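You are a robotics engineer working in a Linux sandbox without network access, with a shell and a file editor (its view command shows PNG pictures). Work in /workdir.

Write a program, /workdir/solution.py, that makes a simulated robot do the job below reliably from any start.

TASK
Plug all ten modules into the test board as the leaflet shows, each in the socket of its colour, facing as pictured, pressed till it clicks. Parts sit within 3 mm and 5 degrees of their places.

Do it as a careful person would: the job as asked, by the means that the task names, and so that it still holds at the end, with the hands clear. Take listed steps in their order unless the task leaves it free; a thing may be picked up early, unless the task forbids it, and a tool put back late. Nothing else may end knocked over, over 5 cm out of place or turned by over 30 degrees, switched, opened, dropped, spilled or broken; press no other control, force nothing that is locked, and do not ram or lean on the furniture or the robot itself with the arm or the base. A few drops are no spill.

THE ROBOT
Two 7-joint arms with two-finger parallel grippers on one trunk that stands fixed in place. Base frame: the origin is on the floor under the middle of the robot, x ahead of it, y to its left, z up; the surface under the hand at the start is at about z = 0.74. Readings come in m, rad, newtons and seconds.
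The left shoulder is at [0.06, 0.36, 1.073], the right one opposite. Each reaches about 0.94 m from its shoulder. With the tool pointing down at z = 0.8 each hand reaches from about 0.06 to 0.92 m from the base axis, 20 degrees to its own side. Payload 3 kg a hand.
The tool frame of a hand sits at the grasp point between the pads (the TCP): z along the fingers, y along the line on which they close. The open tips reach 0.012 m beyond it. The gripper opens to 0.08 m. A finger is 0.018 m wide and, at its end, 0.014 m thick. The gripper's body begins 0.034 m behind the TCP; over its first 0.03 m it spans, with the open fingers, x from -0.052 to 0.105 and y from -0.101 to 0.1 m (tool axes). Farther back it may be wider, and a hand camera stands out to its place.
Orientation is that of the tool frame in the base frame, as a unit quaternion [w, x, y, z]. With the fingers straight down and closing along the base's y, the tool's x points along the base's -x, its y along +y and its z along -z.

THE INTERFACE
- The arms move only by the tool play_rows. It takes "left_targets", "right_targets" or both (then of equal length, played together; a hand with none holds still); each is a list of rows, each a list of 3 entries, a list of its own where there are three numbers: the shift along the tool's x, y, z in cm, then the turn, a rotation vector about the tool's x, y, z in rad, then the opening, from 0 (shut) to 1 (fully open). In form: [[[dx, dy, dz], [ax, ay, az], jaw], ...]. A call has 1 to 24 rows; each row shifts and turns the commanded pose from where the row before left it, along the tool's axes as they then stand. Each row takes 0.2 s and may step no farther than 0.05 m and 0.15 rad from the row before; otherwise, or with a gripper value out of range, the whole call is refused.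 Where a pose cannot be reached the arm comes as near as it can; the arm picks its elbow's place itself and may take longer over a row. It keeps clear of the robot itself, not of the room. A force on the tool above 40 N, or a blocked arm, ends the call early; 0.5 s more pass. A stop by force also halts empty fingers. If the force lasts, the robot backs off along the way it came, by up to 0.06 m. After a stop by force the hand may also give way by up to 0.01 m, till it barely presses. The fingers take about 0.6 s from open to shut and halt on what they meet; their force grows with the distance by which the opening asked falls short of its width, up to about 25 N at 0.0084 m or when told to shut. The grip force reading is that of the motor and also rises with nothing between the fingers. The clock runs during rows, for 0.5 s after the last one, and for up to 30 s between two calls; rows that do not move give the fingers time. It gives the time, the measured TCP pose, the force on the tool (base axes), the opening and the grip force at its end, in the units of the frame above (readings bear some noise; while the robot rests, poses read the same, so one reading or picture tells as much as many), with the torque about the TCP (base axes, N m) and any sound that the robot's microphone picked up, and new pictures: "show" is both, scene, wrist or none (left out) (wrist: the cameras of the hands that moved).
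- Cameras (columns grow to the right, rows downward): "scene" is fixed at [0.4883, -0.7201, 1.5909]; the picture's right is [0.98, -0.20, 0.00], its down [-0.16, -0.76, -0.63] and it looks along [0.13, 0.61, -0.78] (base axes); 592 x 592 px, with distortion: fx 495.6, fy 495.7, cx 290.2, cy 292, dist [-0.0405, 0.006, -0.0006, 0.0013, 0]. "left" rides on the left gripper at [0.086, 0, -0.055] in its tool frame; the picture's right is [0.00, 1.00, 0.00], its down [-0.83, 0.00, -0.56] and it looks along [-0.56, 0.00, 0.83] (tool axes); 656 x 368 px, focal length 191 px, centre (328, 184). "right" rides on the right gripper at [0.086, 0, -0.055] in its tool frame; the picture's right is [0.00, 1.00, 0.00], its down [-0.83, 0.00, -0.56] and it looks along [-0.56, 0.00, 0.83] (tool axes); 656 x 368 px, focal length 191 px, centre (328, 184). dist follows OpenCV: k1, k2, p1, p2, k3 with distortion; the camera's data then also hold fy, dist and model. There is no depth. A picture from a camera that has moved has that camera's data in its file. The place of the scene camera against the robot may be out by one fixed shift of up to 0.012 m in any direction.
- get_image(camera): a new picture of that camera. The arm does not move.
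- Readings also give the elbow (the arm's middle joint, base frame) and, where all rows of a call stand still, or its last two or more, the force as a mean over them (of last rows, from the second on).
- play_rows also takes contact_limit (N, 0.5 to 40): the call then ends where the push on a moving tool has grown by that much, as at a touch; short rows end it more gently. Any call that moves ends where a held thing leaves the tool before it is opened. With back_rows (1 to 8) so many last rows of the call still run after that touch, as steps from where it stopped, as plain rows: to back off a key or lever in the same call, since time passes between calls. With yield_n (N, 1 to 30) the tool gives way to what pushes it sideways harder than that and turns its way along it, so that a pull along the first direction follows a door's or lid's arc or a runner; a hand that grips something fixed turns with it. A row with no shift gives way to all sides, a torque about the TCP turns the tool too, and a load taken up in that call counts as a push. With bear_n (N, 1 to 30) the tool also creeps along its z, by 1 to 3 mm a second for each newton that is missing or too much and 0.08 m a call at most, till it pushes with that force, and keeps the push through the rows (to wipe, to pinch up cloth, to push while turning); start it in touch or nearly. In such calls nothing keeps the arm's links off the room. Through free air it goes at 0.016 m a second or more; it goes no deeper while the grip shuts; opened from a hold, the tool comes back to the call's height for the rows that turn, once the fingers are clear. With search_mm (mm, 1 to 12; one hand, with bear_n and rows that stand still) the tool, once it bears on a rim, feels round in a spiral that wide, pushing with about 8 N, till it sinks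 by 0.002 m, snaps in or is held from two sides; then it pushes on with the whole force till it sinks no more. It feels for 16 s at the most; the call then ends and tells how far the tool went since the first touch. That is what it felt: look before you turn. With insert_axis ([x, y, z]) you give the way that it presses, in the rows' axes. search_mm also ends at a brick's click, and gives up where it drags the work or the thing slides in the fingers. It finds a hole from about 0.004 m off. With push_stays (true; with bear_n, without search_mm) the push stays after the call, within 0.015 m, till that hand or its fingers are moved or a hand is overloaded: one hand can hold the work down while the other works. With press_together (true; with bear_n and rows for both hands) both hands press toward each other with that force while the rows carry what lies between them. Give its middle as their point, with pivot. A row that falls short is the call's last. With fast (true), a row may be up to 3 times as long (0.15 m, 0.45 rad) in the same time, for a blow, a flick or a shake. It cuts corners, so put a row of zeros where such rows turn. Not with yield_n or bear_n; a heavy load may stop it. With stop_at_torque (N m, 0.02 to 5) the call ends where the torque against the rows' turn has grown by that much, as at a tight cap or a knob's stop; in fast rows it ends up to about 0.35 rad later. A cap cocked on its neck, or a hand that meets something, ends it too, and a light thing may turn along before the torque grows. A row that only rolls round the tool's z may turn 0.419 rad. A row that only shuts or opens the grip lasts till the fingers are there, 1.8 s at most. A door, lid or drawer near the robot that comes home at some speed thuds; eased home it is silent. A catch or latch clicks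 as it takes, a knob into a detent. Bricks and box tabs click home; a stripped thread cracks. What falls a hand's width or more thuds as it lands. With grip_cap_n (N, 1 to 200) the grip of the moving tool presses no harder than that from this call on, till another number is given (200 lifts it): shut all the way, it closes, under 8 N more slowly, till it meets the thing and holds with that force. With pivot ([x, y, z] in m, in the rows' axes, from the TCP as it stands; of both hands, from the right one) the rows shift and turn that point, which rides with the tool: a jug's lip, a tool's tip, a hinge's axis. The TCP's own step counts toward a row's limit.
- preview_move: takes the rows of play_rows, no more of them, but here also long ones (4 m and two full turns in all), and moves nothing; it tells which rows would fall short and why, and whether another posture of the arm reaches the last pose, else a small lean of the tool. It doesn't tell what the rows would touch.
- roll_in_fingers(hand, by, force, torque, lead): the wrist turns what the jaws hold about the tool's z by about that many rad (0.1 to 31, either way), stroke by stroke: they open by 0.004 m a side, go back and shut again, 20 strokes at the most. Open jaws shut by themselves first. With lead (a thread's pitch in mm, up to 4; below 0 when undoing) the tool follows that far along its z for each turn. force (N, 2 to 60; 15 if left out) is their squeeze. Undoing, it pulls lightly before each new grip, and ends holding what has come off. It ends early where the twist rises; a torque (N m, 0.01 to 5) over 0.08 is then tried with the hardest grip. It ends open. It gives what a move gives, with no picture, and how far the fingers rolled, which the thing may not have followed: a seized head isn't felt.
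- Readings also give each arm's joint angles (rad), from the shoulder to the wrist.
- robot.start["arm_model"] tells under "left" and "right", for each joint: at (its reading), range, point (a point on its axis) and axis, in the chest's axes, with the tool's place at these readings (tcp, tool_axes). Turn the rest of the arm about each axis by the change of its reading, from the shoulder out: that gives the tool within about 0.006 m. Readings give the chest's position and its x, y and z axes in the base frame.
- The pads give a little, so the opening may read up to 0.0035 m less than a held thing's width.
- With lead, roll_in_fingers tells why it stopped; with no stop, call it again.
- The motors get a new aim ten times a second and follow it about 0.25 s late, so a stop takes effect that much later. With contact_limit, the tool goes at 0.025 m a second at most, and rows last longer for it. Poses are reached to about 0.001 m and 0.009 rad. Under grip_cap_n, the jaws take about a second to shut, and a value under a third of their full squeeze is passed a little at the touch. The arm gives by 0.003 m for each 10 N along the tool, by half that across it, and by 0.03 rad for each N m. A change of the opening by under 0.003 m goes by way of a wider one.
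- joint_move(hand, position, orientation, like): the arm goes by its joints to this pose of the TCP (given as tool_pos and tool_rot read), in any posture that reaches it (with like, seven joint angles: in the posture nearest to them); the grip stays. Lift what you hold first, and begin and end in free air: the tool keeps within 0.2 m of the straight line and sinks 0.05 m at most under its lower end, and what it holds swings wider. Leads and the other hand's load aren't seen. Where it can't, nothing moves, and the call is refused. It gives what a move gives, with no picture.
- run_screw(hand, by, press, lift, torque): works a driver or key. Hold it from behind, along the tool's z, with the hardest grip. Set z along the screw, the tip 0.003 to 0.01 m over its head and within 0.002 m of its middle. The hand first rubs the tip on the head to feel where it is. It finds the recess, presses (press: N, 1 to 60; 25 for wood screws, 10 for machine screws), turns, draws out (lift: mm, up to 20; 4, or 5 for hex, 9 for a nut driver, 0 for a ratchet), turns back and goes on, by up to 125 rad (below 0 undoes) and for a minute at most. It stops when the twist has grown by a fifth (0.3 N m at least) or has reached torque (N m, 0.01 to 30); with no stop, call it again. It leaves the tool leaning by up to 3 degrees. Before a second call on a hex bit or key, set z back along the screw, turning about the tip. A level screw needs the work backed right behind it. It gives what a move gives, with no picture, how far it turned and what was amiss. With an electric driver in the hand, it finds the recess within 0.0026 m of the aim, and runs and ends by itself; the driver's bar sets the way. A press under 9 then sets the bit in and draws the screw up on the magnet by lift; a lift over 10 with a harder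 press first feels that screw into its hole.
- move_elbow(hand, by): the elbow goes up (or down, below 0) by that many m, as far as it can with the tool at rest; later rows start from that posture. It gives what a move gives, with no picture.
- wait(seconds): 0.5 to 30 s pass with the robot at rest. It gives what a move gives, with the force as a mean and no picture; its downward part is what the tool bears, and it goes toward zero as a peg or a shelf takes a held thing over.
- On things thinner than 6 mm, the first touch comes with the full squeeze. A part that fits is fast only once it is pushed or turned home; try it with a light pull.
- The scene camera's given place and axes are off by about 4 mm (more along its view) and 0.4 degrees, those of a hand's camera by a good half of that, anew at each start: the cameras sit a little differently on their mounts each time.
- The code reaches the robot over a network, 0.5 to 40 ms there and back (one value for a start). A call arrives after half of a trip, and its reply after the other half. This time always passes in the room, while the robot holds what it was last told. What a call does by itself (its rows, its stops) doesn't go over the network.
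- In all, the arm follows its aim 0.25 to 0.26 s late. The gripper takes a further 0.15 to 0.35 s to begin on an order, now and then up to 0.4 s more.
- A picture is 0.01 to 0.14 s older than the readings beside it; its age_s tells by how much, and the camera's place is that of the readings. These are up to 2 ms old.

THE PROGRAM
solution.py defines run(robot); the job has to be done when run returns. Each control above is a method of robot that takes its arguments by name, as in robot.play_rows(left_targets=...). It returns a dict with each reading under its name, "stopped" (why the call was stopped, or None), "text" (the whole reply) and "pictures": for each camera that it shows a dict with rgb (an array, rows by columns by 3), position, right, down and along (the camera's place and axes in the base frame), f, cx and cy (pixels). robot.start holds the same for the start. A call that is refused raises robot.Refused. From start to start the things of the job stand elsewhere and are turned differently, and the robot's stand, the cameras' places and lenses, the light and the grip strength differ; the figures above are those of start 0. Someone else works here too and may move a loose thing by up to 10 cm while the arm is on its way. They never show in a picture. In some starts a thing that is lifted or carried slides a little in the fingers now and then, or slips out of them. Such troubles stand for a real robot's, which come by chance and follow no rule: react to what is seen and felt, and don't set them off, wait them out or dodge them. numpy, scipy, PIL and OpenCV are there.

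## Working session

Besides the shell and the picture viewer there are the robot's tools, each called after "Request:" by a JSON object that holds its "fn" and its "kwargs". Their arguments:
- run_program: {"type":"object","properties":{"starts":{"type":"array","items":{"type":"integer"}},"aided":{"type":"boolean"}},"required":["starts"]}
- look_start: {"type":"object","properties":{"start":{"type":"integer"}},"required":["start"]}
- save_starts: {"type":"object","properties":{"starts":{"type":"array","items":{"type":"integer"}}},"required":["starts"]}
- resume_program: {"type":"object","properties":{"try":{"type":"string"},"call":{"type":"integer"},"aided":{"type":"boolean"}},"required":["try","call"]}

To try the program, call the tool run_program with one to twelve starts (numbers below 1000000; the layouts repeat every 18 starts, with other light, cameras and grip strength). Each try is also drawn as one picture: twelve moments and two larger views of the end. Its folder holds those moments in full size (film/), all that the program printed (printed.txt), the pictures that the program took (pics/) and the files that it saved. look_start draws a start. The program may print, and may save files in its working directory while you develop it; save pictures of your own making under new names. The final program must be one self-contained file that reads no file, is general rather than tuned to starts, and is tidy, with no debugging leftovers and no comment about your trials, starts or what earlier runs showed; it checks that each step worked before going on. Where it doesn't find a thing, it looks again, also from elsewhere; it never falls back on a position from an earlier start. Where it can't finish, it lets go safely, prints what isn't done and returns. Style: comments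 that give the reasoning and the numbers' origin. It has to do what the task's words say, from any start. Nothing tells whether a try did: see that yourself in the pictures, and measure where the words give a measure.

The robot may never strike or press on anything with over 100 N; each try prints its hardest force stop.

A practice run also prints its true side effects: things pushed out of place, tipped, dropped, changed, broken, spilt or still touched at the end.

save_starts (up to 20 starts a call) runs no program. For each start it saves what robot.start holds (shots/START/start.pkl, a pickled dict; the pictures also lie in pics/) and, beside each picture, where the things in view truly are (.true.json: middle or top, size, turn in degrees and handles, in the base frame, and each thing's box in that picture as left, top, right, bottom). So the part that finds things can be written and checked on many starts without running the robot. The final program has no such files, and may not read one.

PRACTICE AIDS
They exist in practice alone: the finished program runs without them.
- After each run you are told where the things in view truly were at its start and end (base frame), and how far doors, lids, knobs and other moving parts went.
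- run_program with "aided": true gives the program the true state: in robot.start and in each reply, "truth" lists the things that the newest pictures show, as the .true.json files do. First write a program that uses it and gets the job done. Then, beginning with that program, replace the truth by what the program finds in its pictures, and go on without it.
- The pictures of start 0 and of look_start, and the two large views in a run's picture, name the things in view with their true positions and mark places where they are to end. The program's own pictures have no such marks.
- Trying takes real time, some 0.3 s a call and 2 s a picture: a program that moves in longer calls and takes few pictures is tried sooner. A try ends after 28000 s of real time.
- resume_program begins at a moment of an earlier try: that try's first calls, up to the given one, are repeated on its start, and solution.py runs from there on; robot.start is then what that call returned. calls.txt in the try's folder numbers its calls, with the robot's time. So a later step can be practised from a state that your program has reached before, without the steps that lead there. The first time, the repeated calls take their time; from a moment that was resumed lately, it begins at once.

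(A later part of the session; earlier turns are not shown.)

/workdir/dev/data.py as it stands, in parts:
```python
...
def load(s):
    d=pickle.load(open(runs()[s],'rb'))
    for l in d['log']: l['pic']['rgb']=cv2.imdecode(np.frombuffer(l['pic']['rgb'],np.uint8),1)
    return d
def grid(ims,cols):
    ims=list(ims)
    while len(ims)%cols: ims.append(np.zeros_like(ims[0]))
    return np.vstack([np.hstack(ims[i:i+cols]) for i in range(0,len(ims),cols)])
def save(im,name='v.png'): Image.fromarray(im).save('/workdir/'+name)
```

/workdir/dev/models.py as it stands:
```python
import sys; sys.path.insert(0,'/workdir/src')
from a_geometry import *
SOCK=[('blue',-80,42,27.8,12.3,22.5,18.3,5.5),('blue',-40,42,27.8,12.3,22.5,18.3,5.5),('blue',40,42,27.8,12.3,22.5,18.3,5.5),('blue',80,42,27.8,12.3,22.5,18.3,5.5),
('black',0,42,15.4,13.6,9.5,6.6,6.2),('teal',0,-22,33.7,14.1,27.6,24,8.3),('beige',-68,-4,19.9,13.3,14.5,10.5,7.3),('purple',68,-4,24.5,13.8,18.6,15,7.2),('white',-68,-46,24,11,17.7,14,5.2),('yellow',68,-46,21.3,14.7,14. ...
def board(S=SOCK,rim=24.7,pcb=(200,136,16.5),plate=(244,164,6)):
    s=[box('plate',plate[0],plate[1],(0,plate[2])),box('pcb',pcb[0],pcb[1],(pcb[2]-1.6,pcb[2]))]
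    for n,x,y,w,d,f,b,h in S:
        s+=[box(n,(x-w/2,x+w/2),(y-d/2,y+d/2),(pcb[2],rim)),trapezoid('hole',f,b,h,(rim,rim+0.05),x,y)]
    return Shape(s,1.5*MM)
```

```bash
cd /workdir; cat dev/collect_main.py; cat dev/fit.py; cat dev/data.py
```

```text
import pickle
def route(hand, goal):
    H=hand_shape(OPEN,OPEN).corners
    up=lambda T: raised(T, max(0, CRUISE-carry(T,H)[:,2].min()))
    a=hand.here(); b=hand.station(goal)
    a2=a.copy(); a2[:3]=up(hand.pose)[:3,3]; b2=b.copy(); b2[:3]=up(goal)[:3,3]
    for pull in (0,0.06,0.12,0.2):
        via=[s-np.r_[min(pull,max(0,s[0]-0.55)),np.zeros(6)] for s in (a2,b2)] if pull else []
        P=glide([a,a2]+via+[b2,b])
        P=raised(P,np.maximum(0,TABLE+0.06-carry(P,H)[...,2].min(1)))
        if hand.reach(P)[0].min()>0 and safe(P).all(): break
    return P
LEAF=[None]
def safe(P):
    H=hand_shape(OPEN,OPEN).points[::5]
    return LEAFLET.gaps(carry(inverse(LEAF[0])@P,H)).min((-1,-2))>0.02
LOG=[]
def shoot(hand,goal,tag):
    st=hand.play(route(hand,goal),rest=3)
    r=dict(hand.reply); r.update(hand.robot.get_image(camera=hand.side)); p=dict(r['pictures'][hand.side]); rgb=p['rgb']; p['rgb']=cv2.imencode('.png',rgb)[1].tobytes()
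    e=inverse(hand.pose)@goal; e=(np.linalg.norm(e[:3,3])*1e3,np.degrees(np.linalg.norm(turn_vector(e[:3,:3]))))
    if st or e[0]>17 or e[1]>3: print('!!',tag,hand.side,st,np.round(e,1),goal[:3,3].round(3),hand.read('joint angles'),np.round(hand.reach(goal),2))
    LOG.append(dict(tag=tag,side=hand.side,pic=p,pose=hand.pose,goal=goal,truth=r.get('truth'),joints=hand.read('joint angles'),t=r['t']))
    return r['pictures'][hand.side]
def viewpoint(hand,target,seen):
    leans=[(0,0,0)]+[(l*np.cos(a),l*np.sin(a),0) for l in (20*DEG,40*DEG) for a in np.arange(8)*np.pi/4]
    R=np.concatenate([attitude(np.arange(24)*15*DEG,l) for l in leans])
    az,ze=[g.ravel() for g in np.meshgrid(np.arange(12)*30*DEG,np.radians([25,40,52]))]
    D=np.stack([np.sin(ze)*np.cos(az),np.sin(ze)*np.sin(az),np.cos(ze)],1)
    q=-D@(R@LENS[:3,:3])
    i,j=np.nonzero((q[...,2]>0.7)&(q[...,1]/q[...,2]<0.12)&(q[...,1]/q[...,2]>-0.65))
    R,D,q=R[i],D[j],q[i,j]
    T=pose(target+D*0.145-R@LENS[:3,3],R)
    low=carry(T,hand_shape(OPEN,OPEN).corners)[...,2].min(1)
    lift=np.maximum(0,TABLE+0.062-low)/D[:,2]
    T[:,:3,3]+=D*lift[:,None]
    spare,roll=hand.reach(T)
    cost=hand.strain(T)+0.15*abs(roll-hand.read('joint angles')[6])+0.6*np.linalg.norm(lean_of(T),axis=1)+(1-q[:,2])+lift*10+abs(D[:,2]-0.77)
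    for s in seen: cost+=2*np.clip(D@s,0,1)**3
    for k in np.argsort(cost)[:3000]:
        if np.isfinite(cost[k]) and safe(T[k:k+1])[0] and not LEAFLET.hides(carry(inverse(LEAF[0]),target[None]),carry(inverse(LEAF[0]),(target+D[k]*0.145)[None])[0])[0]: return cost[k],T[k],D[k]
    return np.inf,None,None
def reset(h):
    j=h.read('joint angles')
    if abs(j[2])>0.4:
        try:
            h.reply=h.robot.joint_move(hand=h.side,position=h.home[:3,3].tolist(),orientation=[0,0,1,0],like=[0,0,0,2.4,0,0.8,0]); print('reset',j,h.read('joint angles'),h.reply['stopped'])
        except h.robot.Refused as e: print('refused',j,e)
def run(robot):
    hands=[Hand(robot,s) for s in ('left','right')]
    LEAF[0]=pose((0.84,0,TABLE),turn(-Z*np.pi/2))
    pics=[]
    for h in hands: h.play(route(h,h.home))
    for h in hands:
        for x,y,yaw in ((0.42,0.40,0),(0.42,0.13,0),(0.71,0.13,0),(0.71,0.40,0),(0.87,0.40,180),(0.87,0.13,180),(0.6,0.27,180)):
            R=attitude(yaw*DEG); pics.append(shoot(h,pose(np.array([x,y*h.sign,TABLE+0.23])-R@LENS[:3,3],R),'survey'))
        h.play(route(h,h.home)); reset(h)
    th={}
    for l in LOG:
        t=l['truth']; t=t['things'] if isinstance(t,dict) else t
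        for a in t: th[(a['name'],tuple(a['centre']))]=a
    for a in th.values():
        if a['name']=='leaflet':
            R=turn(Z*a['yaw']*DEG); 
            if R[0,1]<0: R=R@turn(Z*np.pi)
            LEAF[0]=pose(np.r_[a['centre'][:2],TABLE]-R[:,1]*0.0965,R)
    gx,gy=np.meshgrid(np.arange(0.4,0.85,0.004),np.arange(-0.5,0.5,0.004)); G=np.stack([gx,gy,gx*0+0.756],-1); n=gx*0; g=gx*0
    for p in pics:
        d=G-p['position']; z=d@p['along']; u=p['cx']+p['f']*(d@p['right'])/z; v=p['cy']+p['f']*(d@p['down'])/z
        ok=(z>0.05)&(u>0)&(u<655)&(v>0)&(v<236); c=cv2.remap(p['rgb'],u.astype(np.float32),v.astype(np.float32),cv2.INTER_LINEAR).astype(float)+5
        n+=ok; g+=ok&(c[...,1]>1.3*c[...,0])&(c[...,1]>1.12*c[...,2])
    m=cv2.blur((g/np.maximum(n,1)),(34,50)); k=np.unravel_index(m.argmax(),m.shape); B=G[k]; print('board',B.round(3),len(th))
    for h in hands:
        for yaw,lean in ((0,0),(70,0),(-90,0),(-170,25)):
            R=attitude(yaw*DEG*h.sign)@turn(Y*lean*DEG)
            T=pose(B+Z*0.13+R[:,0]*[1,1,0]*(0.06-0.002*lean)-R@LENS[:3,3],R)
            while h.reach(T)[0]<0.02 or not safe(T[None])[0]: T[:3,3]+=0.01*unit(h.shoulder-T[:3,3])
            shoot(h,T,'board')
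        for a in th.values():
            if max(a['size'])>0.05 or (a['centre'][1]>0)!=(h.sign>0): continue
            seen=[]
            for _ in range(3):
                c,T,D=viewpoint(h,np.array(a['centre']),seen)
                if T is None: print('no view',a); break
                seen.append(D); shoot(h,T,(a['name'],tuple(a['centre'])))
        h.play(route(h,h.home)); reset(h)
    pickle.dump(dict(log=LOG,things=list(th.values()),start={k:v for k,v in robot.start.items() if k!='pictures'}),open('data.pkl','wb'))
from models import *
from PIL import Image
import pickle
class View:
    def __init__(s,p,hand,mount):
        U,_,V=np.linalg.svd(np.stack([p['right'],p['down'],p['along']],1))
        s.given=pose(p['position'],U@V); s.hand=hand; s.mount=mount; s.f=p['f']; s.c=np.array([p['cx'],p['cy']])-0.5
        s.rgb=p['rgb']; s.img=cv2.GaussianBlur(p['rgb'].astype(np.float32),(0,0),0.5); s.limit=238
    @property
    def T(s): return s.given@s.mount[s.hand]
    def project(s,P):
        q=carry(inverse(s.T),P); return s.f*q[...,:2]/q[...,2:]+s.c
def measure(v,shape,T,reach,block=None):
    eye=(inverse(T)@v.T)[:3,3]
    i=shape.outline(eye); P=carry(T,shape.points[i])
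    uv=v.project(P); d=unit(v.project(P+shape.tangents[i]@T[:3,:3].T*1e-4)-uv); n=d[:,::-1]*[1,-1]
    ok=(uv[:,0]>5)&(uv[:,0]<650)&(uv[:,1]>5)&(uv[:,1]<v.limit)&(carry(inverse(v.T),P)[:,2]>0.02)
    if block is not None: ok&=~block(v,P)
    i,P,uv,d,n=i[ok],P[ok],uv[ok],d[ok],n[ok]
    if not len(i): return i,P,uv,n,np.zeros(0),np.zeros(0)
    s=np.arange(-reach-1,reach+1.01,0.5)
    prof=0
    for a in (-1,0,1):
        q=(uv[:,None]+n[:,None]*s[:,None]+a*d[:,None]).astype(np.float32)
        prof=prof+cv2.remap(v.img,q[...,0],q[...,1],cv2.INTER_CUBIC,borderMode=cv2.BORDER_REPLICATE)/3
    g=np.linalg.norm(prof[:,2:]-prof[:,:-2],axis=2); s=s[1:-1]
    peak=(g[:,1:-1]>=g[:,2:])&(g[:,1:-1]>g[:,:-2])
    k=np.argmax(peak*g[:,1:-1]*np.exp(-0.5*(s[1:-1]/(0.6*reach))**2),1)+1; r=np.arange(len(k))
    a,b,c=g[r,k-1],g[r,k],g[r,k+1]
    off=s[k]+0.25*(a-c)/np.minimum(a-2*b+c,-1e-6)
    con=b/(prof.mean((1,2))+30)
    w=peak[r,k-1]*con**2/(con**2+0.15**2)
    return i,P,uv,n,np.where(w>0,off,0),w
def fit(views,shape,T,dofs=range(6),mounts=False,planes=False,reaches=(4,3,2,1.5,1.5),block=None,quiet=False):
    hands=sorted({v.hand for v in views}) if mounts else []
    NP=len(shape.planes)
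    for reach in reaches:
        Js,rs,ws=[],[],[]
        for v in views:
            i,P,uv,n,off,w=measure(v,shape,T,reach,block)
            C=v.T; q=carry(inverse(C),P)
            gq=np.c_[n*v.f/q[:,2:],-(n*q[:,:2]).sum(1)*v.f/q[:,2]**2]   # d(pixel along n)/d(cam point)
            gm=gq@C[:3,:3].T@T[:3,:3]
            J=np.zeros((len(i),6+6*len(hands)+(NP if planes else 0)))
            J[:,:6]=np.c_[gm,np.cross(shape.points[i],gm)]
            if mounts: k=6+6*hands.index(v.hand); J[:,k:k+6]=-np.c_[gq,np.cross(q,gq)]
            if planes:
                for row,e in enumerate(i):
                    o=shape.owner[e]; pl=shape.solids[o].planes[:,:3]
                    a=np.linalg.pinv(np.stack([shape.left[e],shape.right[e]])).T@gm[row]
                    J[row,6+6*len(hands)+shape.first[o]+np.argmax(pl@shape.left[e])]+=a[0]
                    J[row,6+6*len(hands)+shape.first[o]+np.argmax(pl@shape.right[e])]+=a[1]
            Js.append(J); rs.append(off); ws.append(w)
        J,r,w=np.vstack(Js),np.concatenate(rs),np.concatenate(ws)
        sig=np.full(J.shape[1],1e-9); sig[list(dofs)]=np.r_[[0.01]*3,[0.2]*3][list(dofs)]
        for k in range(len(hands)): sig[6+6*k:12+6*k]=[0.003]*3+[0.01]*3
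        if planes: sig[6+6*len(hands):]=0.0004
        x=np.zeros(J.shape[1])
        for it in range(6):
            W=w/(1+((r-J@x)/(reach/4))**2); A=J*sig
            H=A.T@(A*W[:,None])+np.eye(len(x)); x=np.linalg.solve(H,A.T@(W*r))*sig
        T=T@pose(x[:3],turn(x[3:6]))
        for k,h in enumerate(hands): views[0].mount[h]=views[0].mount[h]@pose(x[6+6*k:9+6*k],turn(x[9+6*k:12+6*k]))
    e=r-J@x
    if not quiet: print('n',len(r),'w',w.mean().round(2),'med',np.median(abs(e[w>0.5])).round(3),'pos',(T[:3,3]*1e3).round(2),'rot',np.degrees(turn_vector(T[:3,:3])).round(2))
    if planes:
        dp=x[6+6*len(hands):]; sd=(np.sqrt(np.diag(np.linalg.inv(H)))*sig)[6+6*len(hands):]
        for o,s in enumerate(shape.solids):
            t=''
            for k,pl in enumerate(s.planes):
                j=shape.first[o]+k
                if sd[j]<0.0002 and (abs(pl[:3]).max()>0.9) and (len(s.planes)<=8 or abs(pl[:3]).max()>0.999):
                    a=abs(pl[:3]).argmax()
                    if abs(pl[a])>0.999: t+=f" {'-+'[int(pl[a]>0)]}{'xyz'[a]}={(-pl[3]+dp[j])*1e3*np.sign(pl[a]):.2f}"
                    else: t+=f" {'-+'[int(pl[a]>0)]}{'xyz'[a]}~d{dp[j]*1e3:.2f}"
            if len(s.planes)>8 and len(s.planes)<20:
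                side=abs(s.planes[:,2])<0.1
                if side.sum()>5: t+=f" dr={np.mean(dp[shape.first[o]:shape.first[o]+len(s.planes)][side])*1e3:.2f}"
            if t: print(' ',o,s.paint,t)
    return T
def overlay(v,shape,T,half=None,n=300,gain=1.2):
    uv=v.project(carry(T,shape.corners)); c=(uv.min(0)+uv.max(0))/2; h=half or np.ptp(uv,axis=0).max()/2*1.25
    k=n/(2*h); M=np.array([[k,0,n/2-k*c[0]],[0,k,n/2-k*c[1]]])
    im=(np.clip((cv2.warpAffine(v.rgb,M,(n,n),flags=cv2.INTER_CUBIC)/255.)**0.7*gain,0,1)*255).astype(np.uint8)
    i=shape.outline((inverse(T)@v.T)[:3,3])
    for u in v.project(carry(T,shape.points[i]))@M[:,:2].T+M[:,2]:
        x,y=int(round(u[0])),int(round(u[1]))
        if 0<=x<n and 0<=y<n: im[y:y+1,x:x+2]=(255,40,40)
    return im
def grid(ims,cols):
    ims=list(ims)
    while len(ims)%cols: ims.append(np.zeros_like(ims[0]))
    return np.vstack([np.hstack(ims[i:i+cols]) for i in range(0,len(ims),cols)])
def mprint(m):
    for h,M in m.items(): print(h,(M[:3,3]*1e3).round(2),np.degrees(turn_vector(M[:3,:3])).round(2))
import pickle,glob,cv2,numpy as np
from PIL import Image
def runs(): 
    return {int(f.split('start')[-1].split('/')[0]):f for f in sorted(glob.glob('/workdir/runs/*/data.pkl'))}
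def load(s):
    d=pickle.load(open(runs()[s],'rb'))
    for l in d['log']: l['pic']['rgb']=cv2.imdecode(np.frombuffer(l['pic']['rgb'],np.uint8),1)
    return d
def grid(ims,cols):
    ims=list(ims)
    while len(ims)%cols: ims.append(np.zeros_like(ims[0]))
    return np.vstack([np.hstack(ims[i:i+cols]) for i in range(0,len(ims),cols)])
def save(im,name='v.png'): Image.fromarray(im).save('/workdir/'+name)
```

```bash
cd /workdir/dev; cat label.py colours.py models.py | head -120; python3 -c "
from data import *
d=load(112)
print([ (l['tag'] if isinstance(l['tag'],str) else l['tag'][0], l['side']) for l in d['log']])
for t in d['things']: print(t)
save(grid([l['pic']['rgb'] for l in d['log'] if l['tag']=='survey'][:12],3))
"
```

```text
# fits board + mounts + upright modules (from truth) and stores them in lab.pkl
import sys; sys.path.insert(0,'/workdir')
from fit import View,fit,mprint,measure
from data import *
import types
ns={}; exec(open('../src/a_geometry.py').read()+open('../src/b_models.py').read(),ns); globals().update(ns)
out={}
for s in runs():
    d=load(s); m={'left':np.eye(4),'right':np.eye(4)}
    for l in d['log']: l['v']=View(l['pic'],l['side'],m)
    b=[t for t in d['things'] if t['name']=='green stock bin'][0]['centre']
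    T=pose((b[0]-0.32,b[1]-0.58,0.74),turn(-Z*np.pi/2)); T0=T
    bv=[l['v'] for l in d['log'] if l['tag']=='board']
    T=fit(bv,BOARD,T,dofs=(0,1,5),mounts=True,reaches=(8,6,5,4,3,3,2,2,1.5),quiet=True)
    bv=[l['v'] for l in d['log'] if l['tag'] in ('board','survey')]
    T=fit(bv,BOARD,T,dofs=(0,1,5),mounts=True,reaches=(5,4,3,3,2,2,1.5,1.5),quiet=True)
    e=inverse(T0)@T
    t=f"{s} board {(e[:3,3]*1e3).round(2)[:2]} {np.degrees(turn_vector(e[:3,:3]))[2].round(2)} "+' '.join(f"{(M[:3,3]*1e3).round(1)}{np.degrees(turn_vector(M[:3,:3])).round(1)}" for M in m.values())
    print(t,flush=True)
    out[s]=dict(board=T,mount=m)
pickle.dump(out,open('lab.pkl','wb'))
import sys; sys.path.insert(0,'/workdir')
from fit import View,fit,mprint,measure
from data import *
ns={}; exec(open('../src/a_geometry.py').read()+open('../src/b_models.py').read(),ns); globals().update(ns)
lab=pickle.load(open('lab.pkl','rb')); K={k.name:k for k in KINDS}
rng=np.random.default_rng(0); out=[]; mats=[]
def labels(v,shape,T,uv):
    C=inverse(T)@v.T; rays=np.c_[(uv-v.c)/v.f,np.ones(len(uv))]@C[:3,:3].T
    e=shape.entries(C[None,:3,3],rays); return np.where(np.isfinite(e.min(1)),e.argmin(1),-1)
def sample(v,shape,T,n,tag,s,k,extra=None):
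    uv=v.project(carry(T,shape.corners)); lo=np.clip(uv.min(0),3,[652,235]); hi=np.clip(uv.max(0),3,[652,235])
    if (hi-lo).min()<5: return
    uv=rng.integers(lo,hi,(n,2)); L=[labels(v,shape,T,uv+d) for d in ((0,0),(1,0),(-1,0),(0,1),(0,-1))]
    P=np.array([x.paint for x in shape.solids]+['none']); L=[P[l] for l in L]; ok=np.all([l==L[0] for l in L],0)&(L[0]!='none')
    for p in set(L[0][ok]):
        i=ok&(L[0]==p); out.append((tag,p,s,k,v.hand,v.rgb[uv[i,1],uv[i,0]]))
for s in runs():
    d=load(s); m=lab[s]['mount']
    for l in d['log']: l['v']=View(l['pic'],l['side'],m)
    fixed=[(BOARD,lab[s]['board'],'board')]
    for t in d['things']:
        T=pose(t['centre'][:2]+[0.74],turn(Z*t['yaw']*DEG))
        if 'holder' in t['name']: fixed.append((HOLDERS['speed' not in t['name']],T,'holder'))
        if t['name']=='leaflet': fixed.append((LEAFLET,T@pose((0,-0.0965,0)),'leaflet'))
    for k,l in enumerate(d['log']):
        v=l['v']
        for sh,T,tag in fixed:
            if (carry(inverse(v.T)@T,sh.corners)[:,2]>0.01).all(): sample(v,sh,T,1500 if tag=='board' else 300,tag,s,k)
        uv=rng.integers((0,0),(656,236),(600,2)); C=v.T; rays=np.c_[(uv-v.c)/v.f,np.ones(len(uv))]@C[:3,:3].T
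        G=C[:3,3]+rays*((0.74-C[2,3])/rays[:,2:]); b=lab[s]['board'][:3,3]
        ok=(rays[:,2]<0)&(abs(G[:,1]-b[1])<0.68)&(G[:,0]>b[0]-0.42)&(G[:,0]<b[0]+0.24)
        for sh,T,tag in fixed: ok&=labels(v,sh,T,uv)<0
        for t in d['things']: ok&=np.linalg.norm(v.project(np.array([t['centre']]))-uv,axis=1)>30
        out.append(('mat','mat',s,k,v.hand,v.rgb[uv[ok,1],uv[ok,0]]))
    for t in d['things']:
        ks=[k for k,l in enumerate(d['log']) if l['tag']==(t['name'],tuple(t['centre']))]
        if not ks or t['tilt']>2 or max(t['size'])>0.05: continue
        if not all(any(a['centre']==t['centre'] for a in d['log'][k]['truth']) for k in ks): continue
        kind=K[t['name'].split()[0]]; vs=[d['log'][k]['v'] for k in ks]
        T=pose(t['centre'][:2]+[t['foot_top_z'][0]],turn(Z*t['yaw']*DEG))
        T=fit(vs,kind.shape,T,dofs=(0,1,2,5),reaches=(3,2,1.5),quiet=True)
        for k in ks: sample(d['log'][k]['v'],kind.shape,T,700,kind.name,s,k)
pickle.dump(out,open('col.pkl','wb'))
import sys; sys.path.insert(0,'/workdir/src')
from a_geometry import *
SOCK=[('blue',-80,42,27.8,12.3,22.5,18.3,5.5),('blue',-40,42,27.8,12.3,22.5,18.3,5.5),('blue',40,42,27.8,12.3,22.5,18.3,5.5),('blue',80,42,27.8,12.3,22.5,18.3,5.5),
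('black',0,42,15.4,13.6,9.5,6.6,6.2),('teal',0,-22,33.7,14.1,27.6,24,8.3),('beige',-68,-4,19.9,13.3,14.5,10.5,7.3),('purple',68,-4,24.5,13.8,18.6,15,7.2),('white',-68,-46,24,11,17.7,14,5.2),('yellow',68,-46,21.3,14.7,14.8,11.2,8.6)]
def board(S=SOCK,rim=24.7,pcb=(200,136,16.5),plate=(244,164,6)):
    s=[box('plate',plate[0],plate[1],(0,plate[2])),box('pcb',pcb[0],pcb[1],(pcb[2]-1.6,pcb[2]))]
    for n,x,y,w,d,f,b,h in S:
        s+=[box(n,(x-w/2,x+w/2),(y-d/2,y+d/2),(pcb[2],rim)),trapezoid('hole',f,b,h,(rim,rim+0.05),x,y)]
    return Shape(s,1.5*MM)
[('survey', 'left'), ('survey', 'left'), ('survey', 'left'), ('survey', 'left'), ('survey', 'left'), ('survey', 'left'), ('survey', 'left'), ('survey', 'right'), ('survey', 'right'), ('survey', 'right'), ('survey', 'right'), ('survey', 'right'), ('survey', 'right'), ('survey', 'right'), ('board', 'left'), ('board', 'left'), ('board', 'left'), ('board', 'left'), ('blue speed module', 'left'), ('blue speed module', 'left'), ('blue speed module', 'left'), ('blue speed module', 'left'), ('blue speed module', 'left'), ('blue speed module', 'left'), ('blue speed module', 'left'), ('blue speed module', 'left'), ('blue speed module', 'left'), ('green stock bin', 'left'), ('green stock bin', 'left'), ('green stock bin', 'left'), ('board', 'right'), ('board', 'right'), ('board', 'right'), ('board', 'right'), ('blue speed module', 'right'), ('blue speed module', 'right'), ('blue speed module', 'right'), ('teal flight module', 'right'), ('teal flight module', 'right'), ('teal flight module', 'right'), ('beige satellite module', 'right'), ('beige satellite module', 'right'), ('beige satellite module', 'right'), ('white radio module', 'right'), ('white radio module', 'right'), ('white radio module', 'right'), ('purple video module', 'right'),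 ('purple video module', 'right'), ('purple video module', 'right'), ('black filter module', 'right'), ('black filter module', 'right'), ('black filter module', 'right'), ('yellow power plug', 'right'), ('yellow power plug', 'right'), ('yellow power plug', 'right'), ('yellow wire reel', 'right'), ('yellow wire reel', 'right'), ('yellow wire reel', 'right')]
{'name': 'blue speed module', 'centre': [0.758, 0.38, 0.764], 'size': [0.03, 0.012, 0.036], 'yaw': 139.0, 'tilt': 0, 'foot_top_z': [0.746, 0.782]}
{'name': 'blue speed module', 'centre': [0.788, 0.264, 0.764], 'size': [0.03, 0.012, 0.036], 'yaw': -169.0, 'tilt': 0, 'foot_top_z': [0.746, 0.782]}
{'name': 'blue speed module', 'centre': [0.565, 0.089, 0.758], 'size': [0.03, 0.012, 0.036], 'yaw': -141.0, 'tilt': 0, 'foot_top_z': [0.74, 0.776]}
{'name': 'blue speed module', 'centre': [0.626, -0.009, 0.758], 'size': [0.03, 0.012, 0.036], 'yaw': -153.0, 'tilt': 0, 'foot_top_z': [0.74, 0.776]}
{'name': 'teal flight module', 'centre': [0.696, -0.415, 0.757], 'size': [0.036, 0.036, 0.028], 'yaw': -89.0, 'tilt': 27, 'foot_top_z': [0.733, 0.781]}
{'name': 'beige satellite module', 'centre': [0.612, -0.083, 0.751], 'size': [0.026, 0.026, 0.022], 'yaw': -38.0, 'tilt': 0, 'foot_top_z': [0.74, 0.762]}
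{'name': 'white radio module', 'centre': [0.585, -0.286, 0.758], 'size': [0.028, 0.014, 0.037], 'yaw': -120.0, 'tilt': 0, 'foot_top_z': [0.74, 0.777]}
{'name': 'purple video module', 'centre': [0.842, -0.145, 0.752], 'size': [0.032, 0.022, 0.024], 'yaw': 33.0, 'tilt': 0, 'foot_top_z': [0.74, 0.764]}
{'name': 'black filter module', 'centre': [0.562, -0.088, 0.758], 'size': [0.016, 0.014, 0.036], 'yaw': -152.0, 'tilt': 0, 'foot_top_z': [0.74, 0.776]}
{'name': 'yellow power plug', 'centre': [0.857, -0.296, 0.764], 'size': [0.021, 0.012, 0.036], 'yaw': 111.0, 'tilt': 0, 'foot_top_z': [0.746, 0.782]}
{'name': 'speed module holder', 'centre': [0.751, 0.318, 0.748], 'size': [0.175, 0.18, 0.016], 'yaw': -74.0, 'tilt': 0, 'foot_top_z': [0.74, 0.756]}
{'name': 'leaflet', 'centre': [1.064, 0.053, 0.873], 'size': [0.42, 0.193, 0.265], 'yaw': -96.0, 'tilt': 0, 'foot_top_z': [0.74, 1.005]}
{'name': 'green stock bin', 'centre': [1.08, 0.59, 0.775], 'size': [0.11, 0.16, 0.07], 'yaw': -86.0, 'tilt': 0, 'foot_top_z': [0.74, 0.81]}
{'name': 'module holder', 'centre': [0.757, -0.301, 0.748], 'size': [0.18, 0.25, 0.016], 'yaw': -81.0, 'tilt': 0, 'foot_top_z': [0.74, 0.756]}
{'name': 'yellow wire reel', 'centre': [1.11, -0.55, 0.765], 'size': [0.08, 0.08, 0.05], 'yaw': -90.0, 'tilt': 0, 'foot_top_z': [0.74, 0.79]}
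```

View /workdir/v.png

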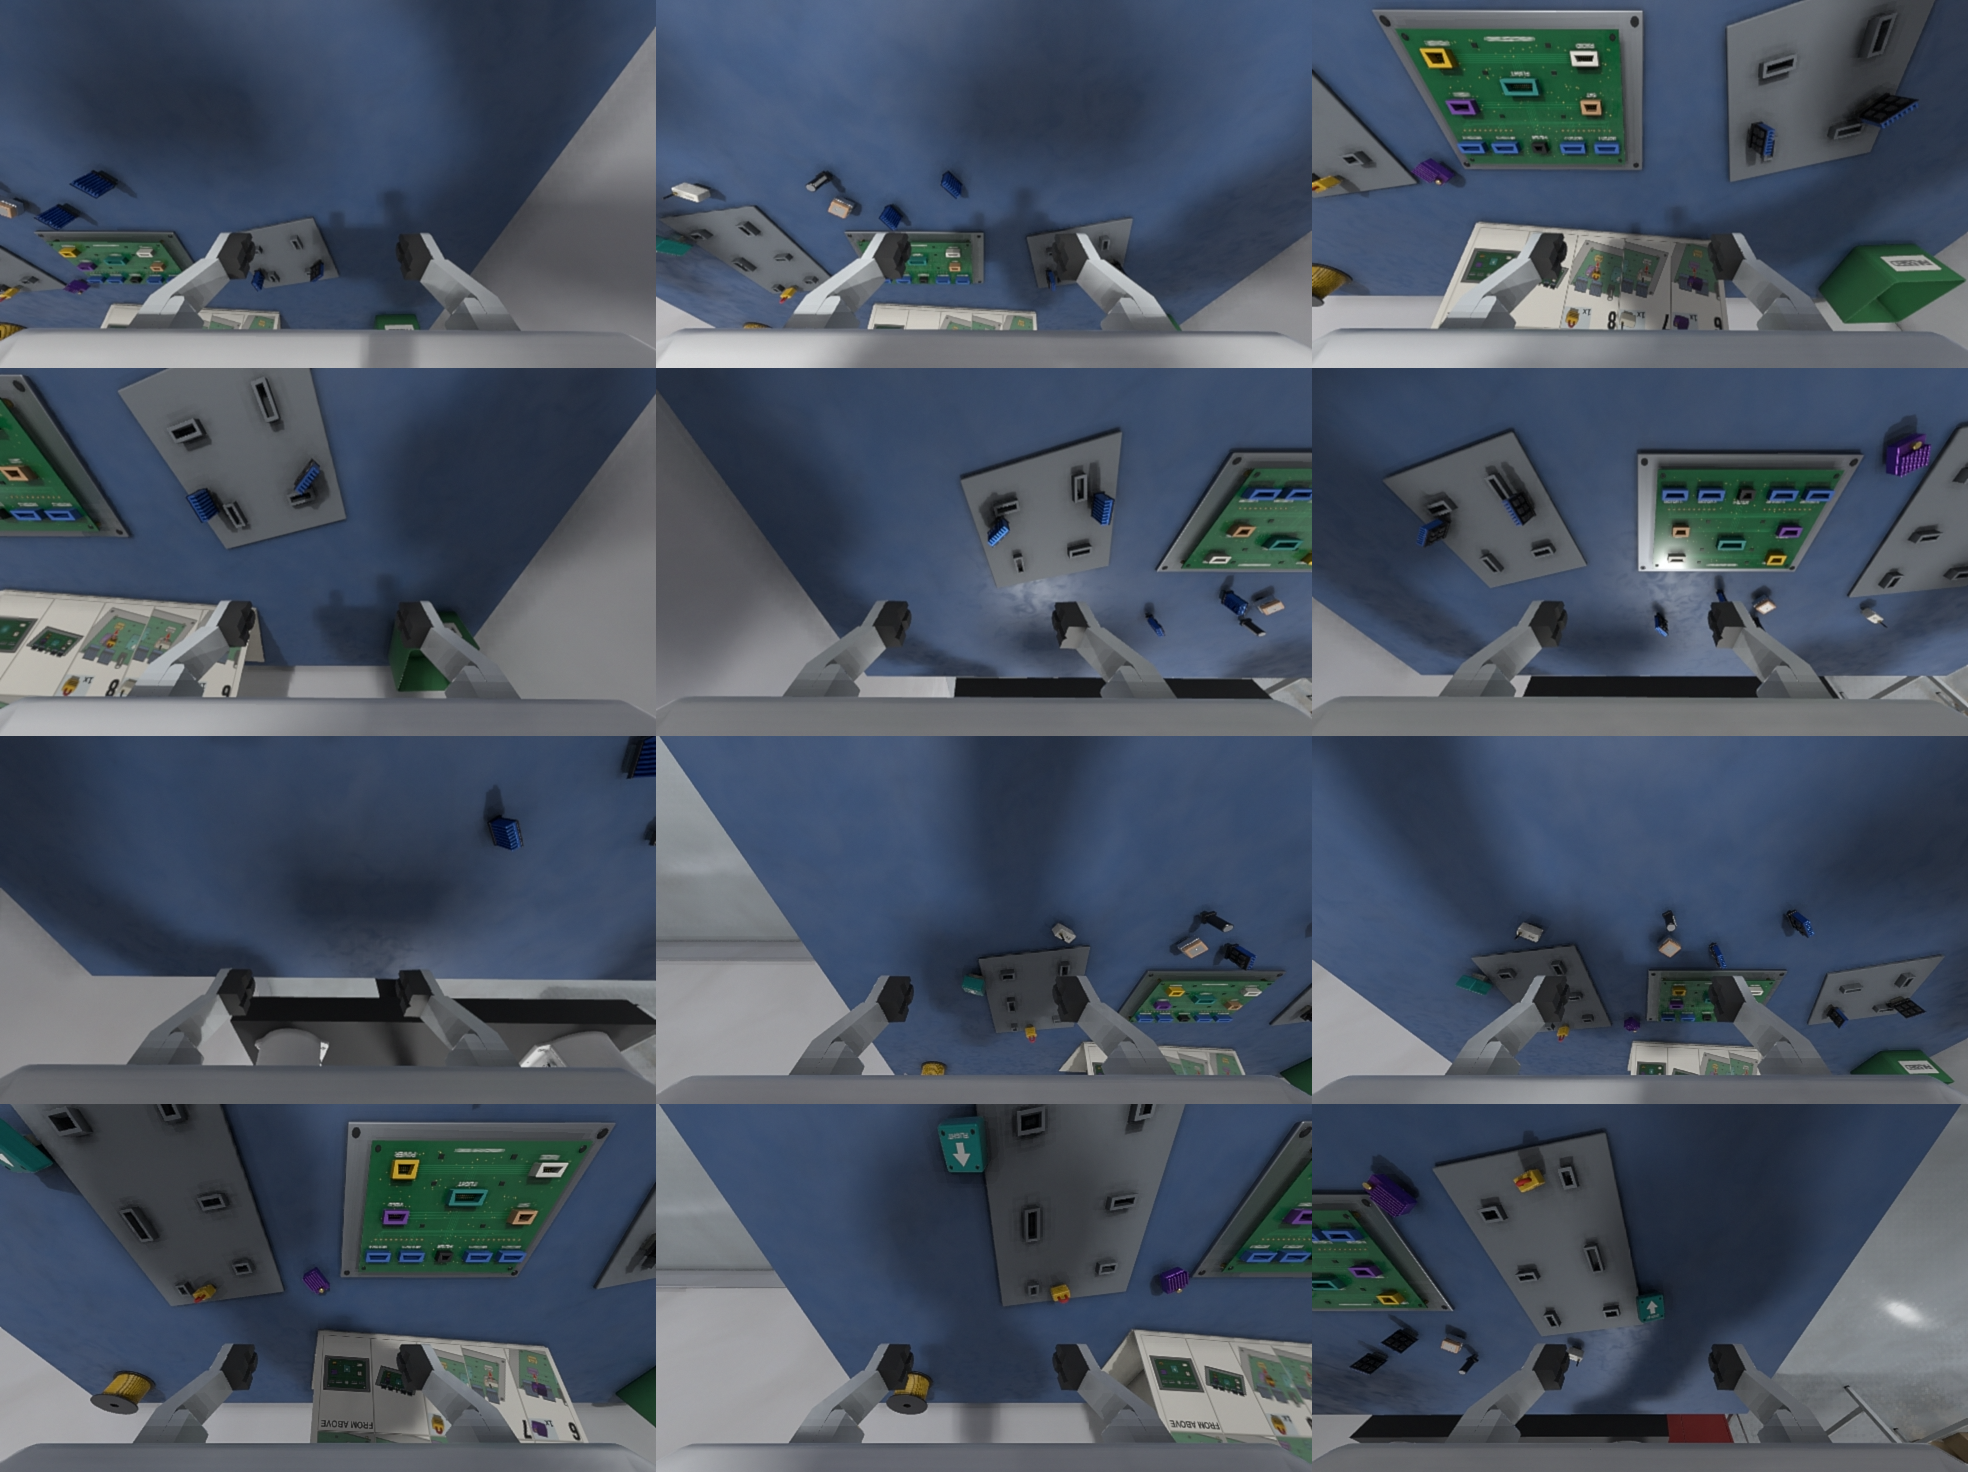

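```bash
cd /workdir/dev; cat > colstat.py <<'E'
import pickle,numpy as np,collections,cv2
C=pickle.load(open('col.pkl','rb'))
def feat(rgb):
    l=np.log(rgb.astype(float)+8); return np.stack([l.mean(-1),l[...,0]-l[...,1],l[...,2]-l[...,1]],-1)
mat=collections.defaultdict(list)
for tag,p,s,k,h,rgb in C:
    if p=='mat': mat[s,h].append(rgb)
mat={k:np.median(np.vstack(v),0) for k,v in mat.items()}
print(np.array(list(mat.values())).T)
ref=np.exp(np.mean(np.log(list(mat.values())),0)); print(ref)
D=collections.defaultdict(list)
for tag,p,s,k,h,rgb in C:
    D[tag,p].append(feat(rgb*ref/mat[s,h]))
tiles=[]
for key in sorted(D):
    f=np.vstack(D[key]); print(key,len(f),np.percentile(f,[5,50,95],axis=0).T.round(2).tolist())
    a,_,_=np.histogram2d(f[:,2],f[:,1],(150,150),((-2,1.6),(-1.8,1.8))); b,_,_=np.histogram2d(f[:,0],f[:,2]-f[:,1],(150,150),((2,5.8),(-2.6,2.2)))
    t=np.vstack([a[::-1],b[::-1]]); t=(np.clip(1+np.log(t/t.max()+1e-9)/6,0,1)*255).astype(np.uint8); t[75,:]=60;t[:150,75]=60;t[:,0]=120
    t=cv2.applyColorMap(t,cv2.COLORMAP_INFERNO); cv2.putText(t,key[0][:3]+' '+key[1],(3,12),0,0.4,(255,255,255)); tiles.append(t[...,::-1])
from data import *
save(grid(tiles,11))
E
python3 colstat.py
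```

```text
[[ 53.  73.  53.  58.  53.  52.  48.  58.  55.  52.  49.  47.  62.  57.
   57.  54.  56.  54.  54.  57.  66.  74.  60.  65.  61.  69.  72.  77.
   57.  55.  66.  73.  61.  56.  74.  86.  59.  59.  57.  63.  64.  78.]
 [ 68.  93.  69.  73.  67.  64.  58.  71.  66.  62.  61.  61.  77.  71.
   72.  69.  67.  68.  68.  69.  85.  86.  76.  82.  77.  81.  88.  95.
   70.  70.  87.  92.  79.  71.  98. 109.  75.  78.  68.  76.  79.  97.]
 [ 93. 124.  97. 103.  89.  83.  75.  95.  85.  77.  82.  83. 100.  92.
   99.  92.  87.  89.  89.  90. 115. 109. 105. 110. 102. 104. 112. 124.
   97.  97. 121. 123. 108.  96. 147. 154. 105. 109.  89. 100. 100. 125.]]
[ 60.20208827  75.22914718 100.53862277]
('beige', np.str_('beige')) 6795 [[4.24, 4.78, 5.18], [0.12, 0.2, 0.24], [-0.24, -0.19, -0.09]]
('beige', np.str_('dot')) 31 [[4.8, 4.94, 5.56], [-0.02, -0.01, 0.02], [-0.01, 0.01, 0.04]]
('beige', np.str_('metal')) 3770 [[3.77, 4.13, 4.9], [-0.21, -0.08, 0.03], [0.01, 0.17, 0.29]]
('beige', np.str_('white')) 5700 [[4.95, 5.12, 5.57], [-0.02, 0.01, 0.04], [-0.04, -0.02, 0.02]]
('black', np.str_('black')) 12250 [[2.91, 3.3, 3.97], [-0.2, -0.04, 0.03], [0.01, 0.1, 0.3]]
('black', np.str_('pin')) 67 [[2.81, 3.36, 3.76], [-0.28, -0.08, 0.01], [-0.01, 0.14, 0.25]]
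('black', np.str_('white')) 3703 [[4.54, 5.01, 5.55], [-0.03, -0.0, 0.02], [-0.03, 0.01, 0.04]]
('blue', np.str_('black')) 35913 [[2.49, 3.27, 4.08], [-0.28, -0.05, 0.02], [0.02, 0.14, 0.46]]
('blue', np.str_('blue')) 45238 [[2.79, 3.63, 4.72], [-1.06, -0.56, -0.25], [0.38, 0.72, 1.19]]
('blue', np.str_('pin')) 502 [[2.7, 3.35, 3.93], [-0.27, -0.17, -0.01], [-0.0, 0.21, 0.33]]
('board', np.str_('beige')) 3945 [[3.66, 4.5, 5.09], [0.07, 0.21, 0.27], [-0.4, -0.28, -0.19]]
('board', np.str_('black')) 3500 [[2.82, 3.63, 4.39], [-0.52, -0.06, 0.02], [-0.29, -0.01, 0.04]]
('board', np.str_('blue')) 20959 [[3.39, 4.22, 4.85], [-0.72, -0.41, -0.23], [0.18, 0.46, 0.57]]
('board', np.str_('green')) 363483 [[3.65, 4.15, 4.77], [-0.97, -0.55, -0.11], [-0.45, -0.31, -0.08]]
('board', np.str_('grey')) 273678 [[3.69, 4.44, 5.05], [-0.16, -0.04, 0.0], [-0.07, 0.03, 0.16]]
('board', np.str_('hole')) 12603 [[2.38, 3.23, 4.2], [-1.1, -0.24, 0.45], [-1.23, -0.05, 0.94]]
('board', np.str_('purple')) 4480 [[3.42, 4.29, 4.83], [0.06, 0.36, 0.48], [0.33, 0.63, 0.81]]
('board', np.str_('teal')) 5380 [[3.34, 4.16, 4.74], [-1.14, -0.79, -0.53], [-0.13, -0.05, -0.03]]
('board', np.str_('white')) 4586 [[4.03, 4.9, 5.42], [-0.08, 0.0, 0.03], [-0.11, -0.05, -0.02]]
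('board', np.str_('yellow')) 5304 [[3.52, 4.4, 4.99], [0.1, 0.19, 0.24], [-1.67, -1.07, -0.67]]
('holder', np.str_('grey')) 181106 [[3.67, 4.56, 4.86], [-0.07, -0.03, -0.01], [0.02, 0.05, 0.09]]
('leaflet', np.str_('paper')) 17083 [[4.22, 4.98, 5.36], [-0.26, 0.02, 0.04], [-0.2, -0.04, 0.01]]
('mat', 'mat') 401601 [[4.08, 4.44, 4.79], [-0.24, -0.19, -0.11], [0.18, 0.26, 0.3]]
('purple', np.str_('gold')) 631 [[3.29, 4.73, 5.3], [0.02, 0.13, 0.58], [-0.56, -0.37, 0.32]]
('purple', np.str_('pin')) 2 [[3.55, 3.55, 3.55], [-0.06, -0.06, -0.06], [0.62, 0.62, 0.62]]
('purple', np.str_('purple')) 17908 [[3.18, 3.99, 4.77], [0.18, 0.47, 1.03], [0.54, 0.89, 1.6]]
('teal', np.str_('black')) 199 [[3.37, 3.83, 4.57], [-0.87, -0.45, -0.06], [-0.05, -0.01, 0.04]]
('teal', np.str_('pin')) 1 [[3.17, 3.17, 3.17], [-0.48, -0.48, -0.48], [0.26, 0.26, 0.26]]
('teal', np.str_('teal')) 20212 [[3.39, 4.23, 5.07], [-1.36, -1.07, -0.35], [-0.05, -0.02, 0.2]]
('teal', np.str_('white')) 1452 [[4.99, 5.28, 5.51], [-0.06, -0.0, 0.02], [-0.04, -0.02, -0.0]]
('white', np.str_('black')) 812 [[2.97, 3.42, 4.03], [-0.12, -0.01, 0.15], [-0.44, 0.03, 0.2]]
('white', np.str_('gold')) 170 [[4.01, 4.38, 4.84], [0.07, 0.12, 0.17], [-0.62, -0.43, -0.26]]
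('white', np.str_('pin')) 119 [[2.9, 3.56, 4.1], [-0.24, -0.12, -0.01], [0.02, 0.18, 0.26]]
('white', np.str_('white')) 19736 [[4.33, 4.94, 5.3], [-0.01, 0.01, 0.04], [-0.05, -0.03, 0.01]]
('yellow', np.str_('pin')) 683 [[3.09, 3.51, 4.0], [-0.23, -0.06, 0.11], [-0.35, 0.05, 0.24]]
('yellow', np.str_('red')) 2932 [[3.15, 3.91, 4.42], [0.76, 1.07, 1.23], [-1.03, -0.19, -0.02]]
('yellow', np.str_('yellow')) 14095 [[3.91, 4.37, 4.91], [0.16, 0.21, 0.26], [-1.37, -1.0, -0.48]]
```

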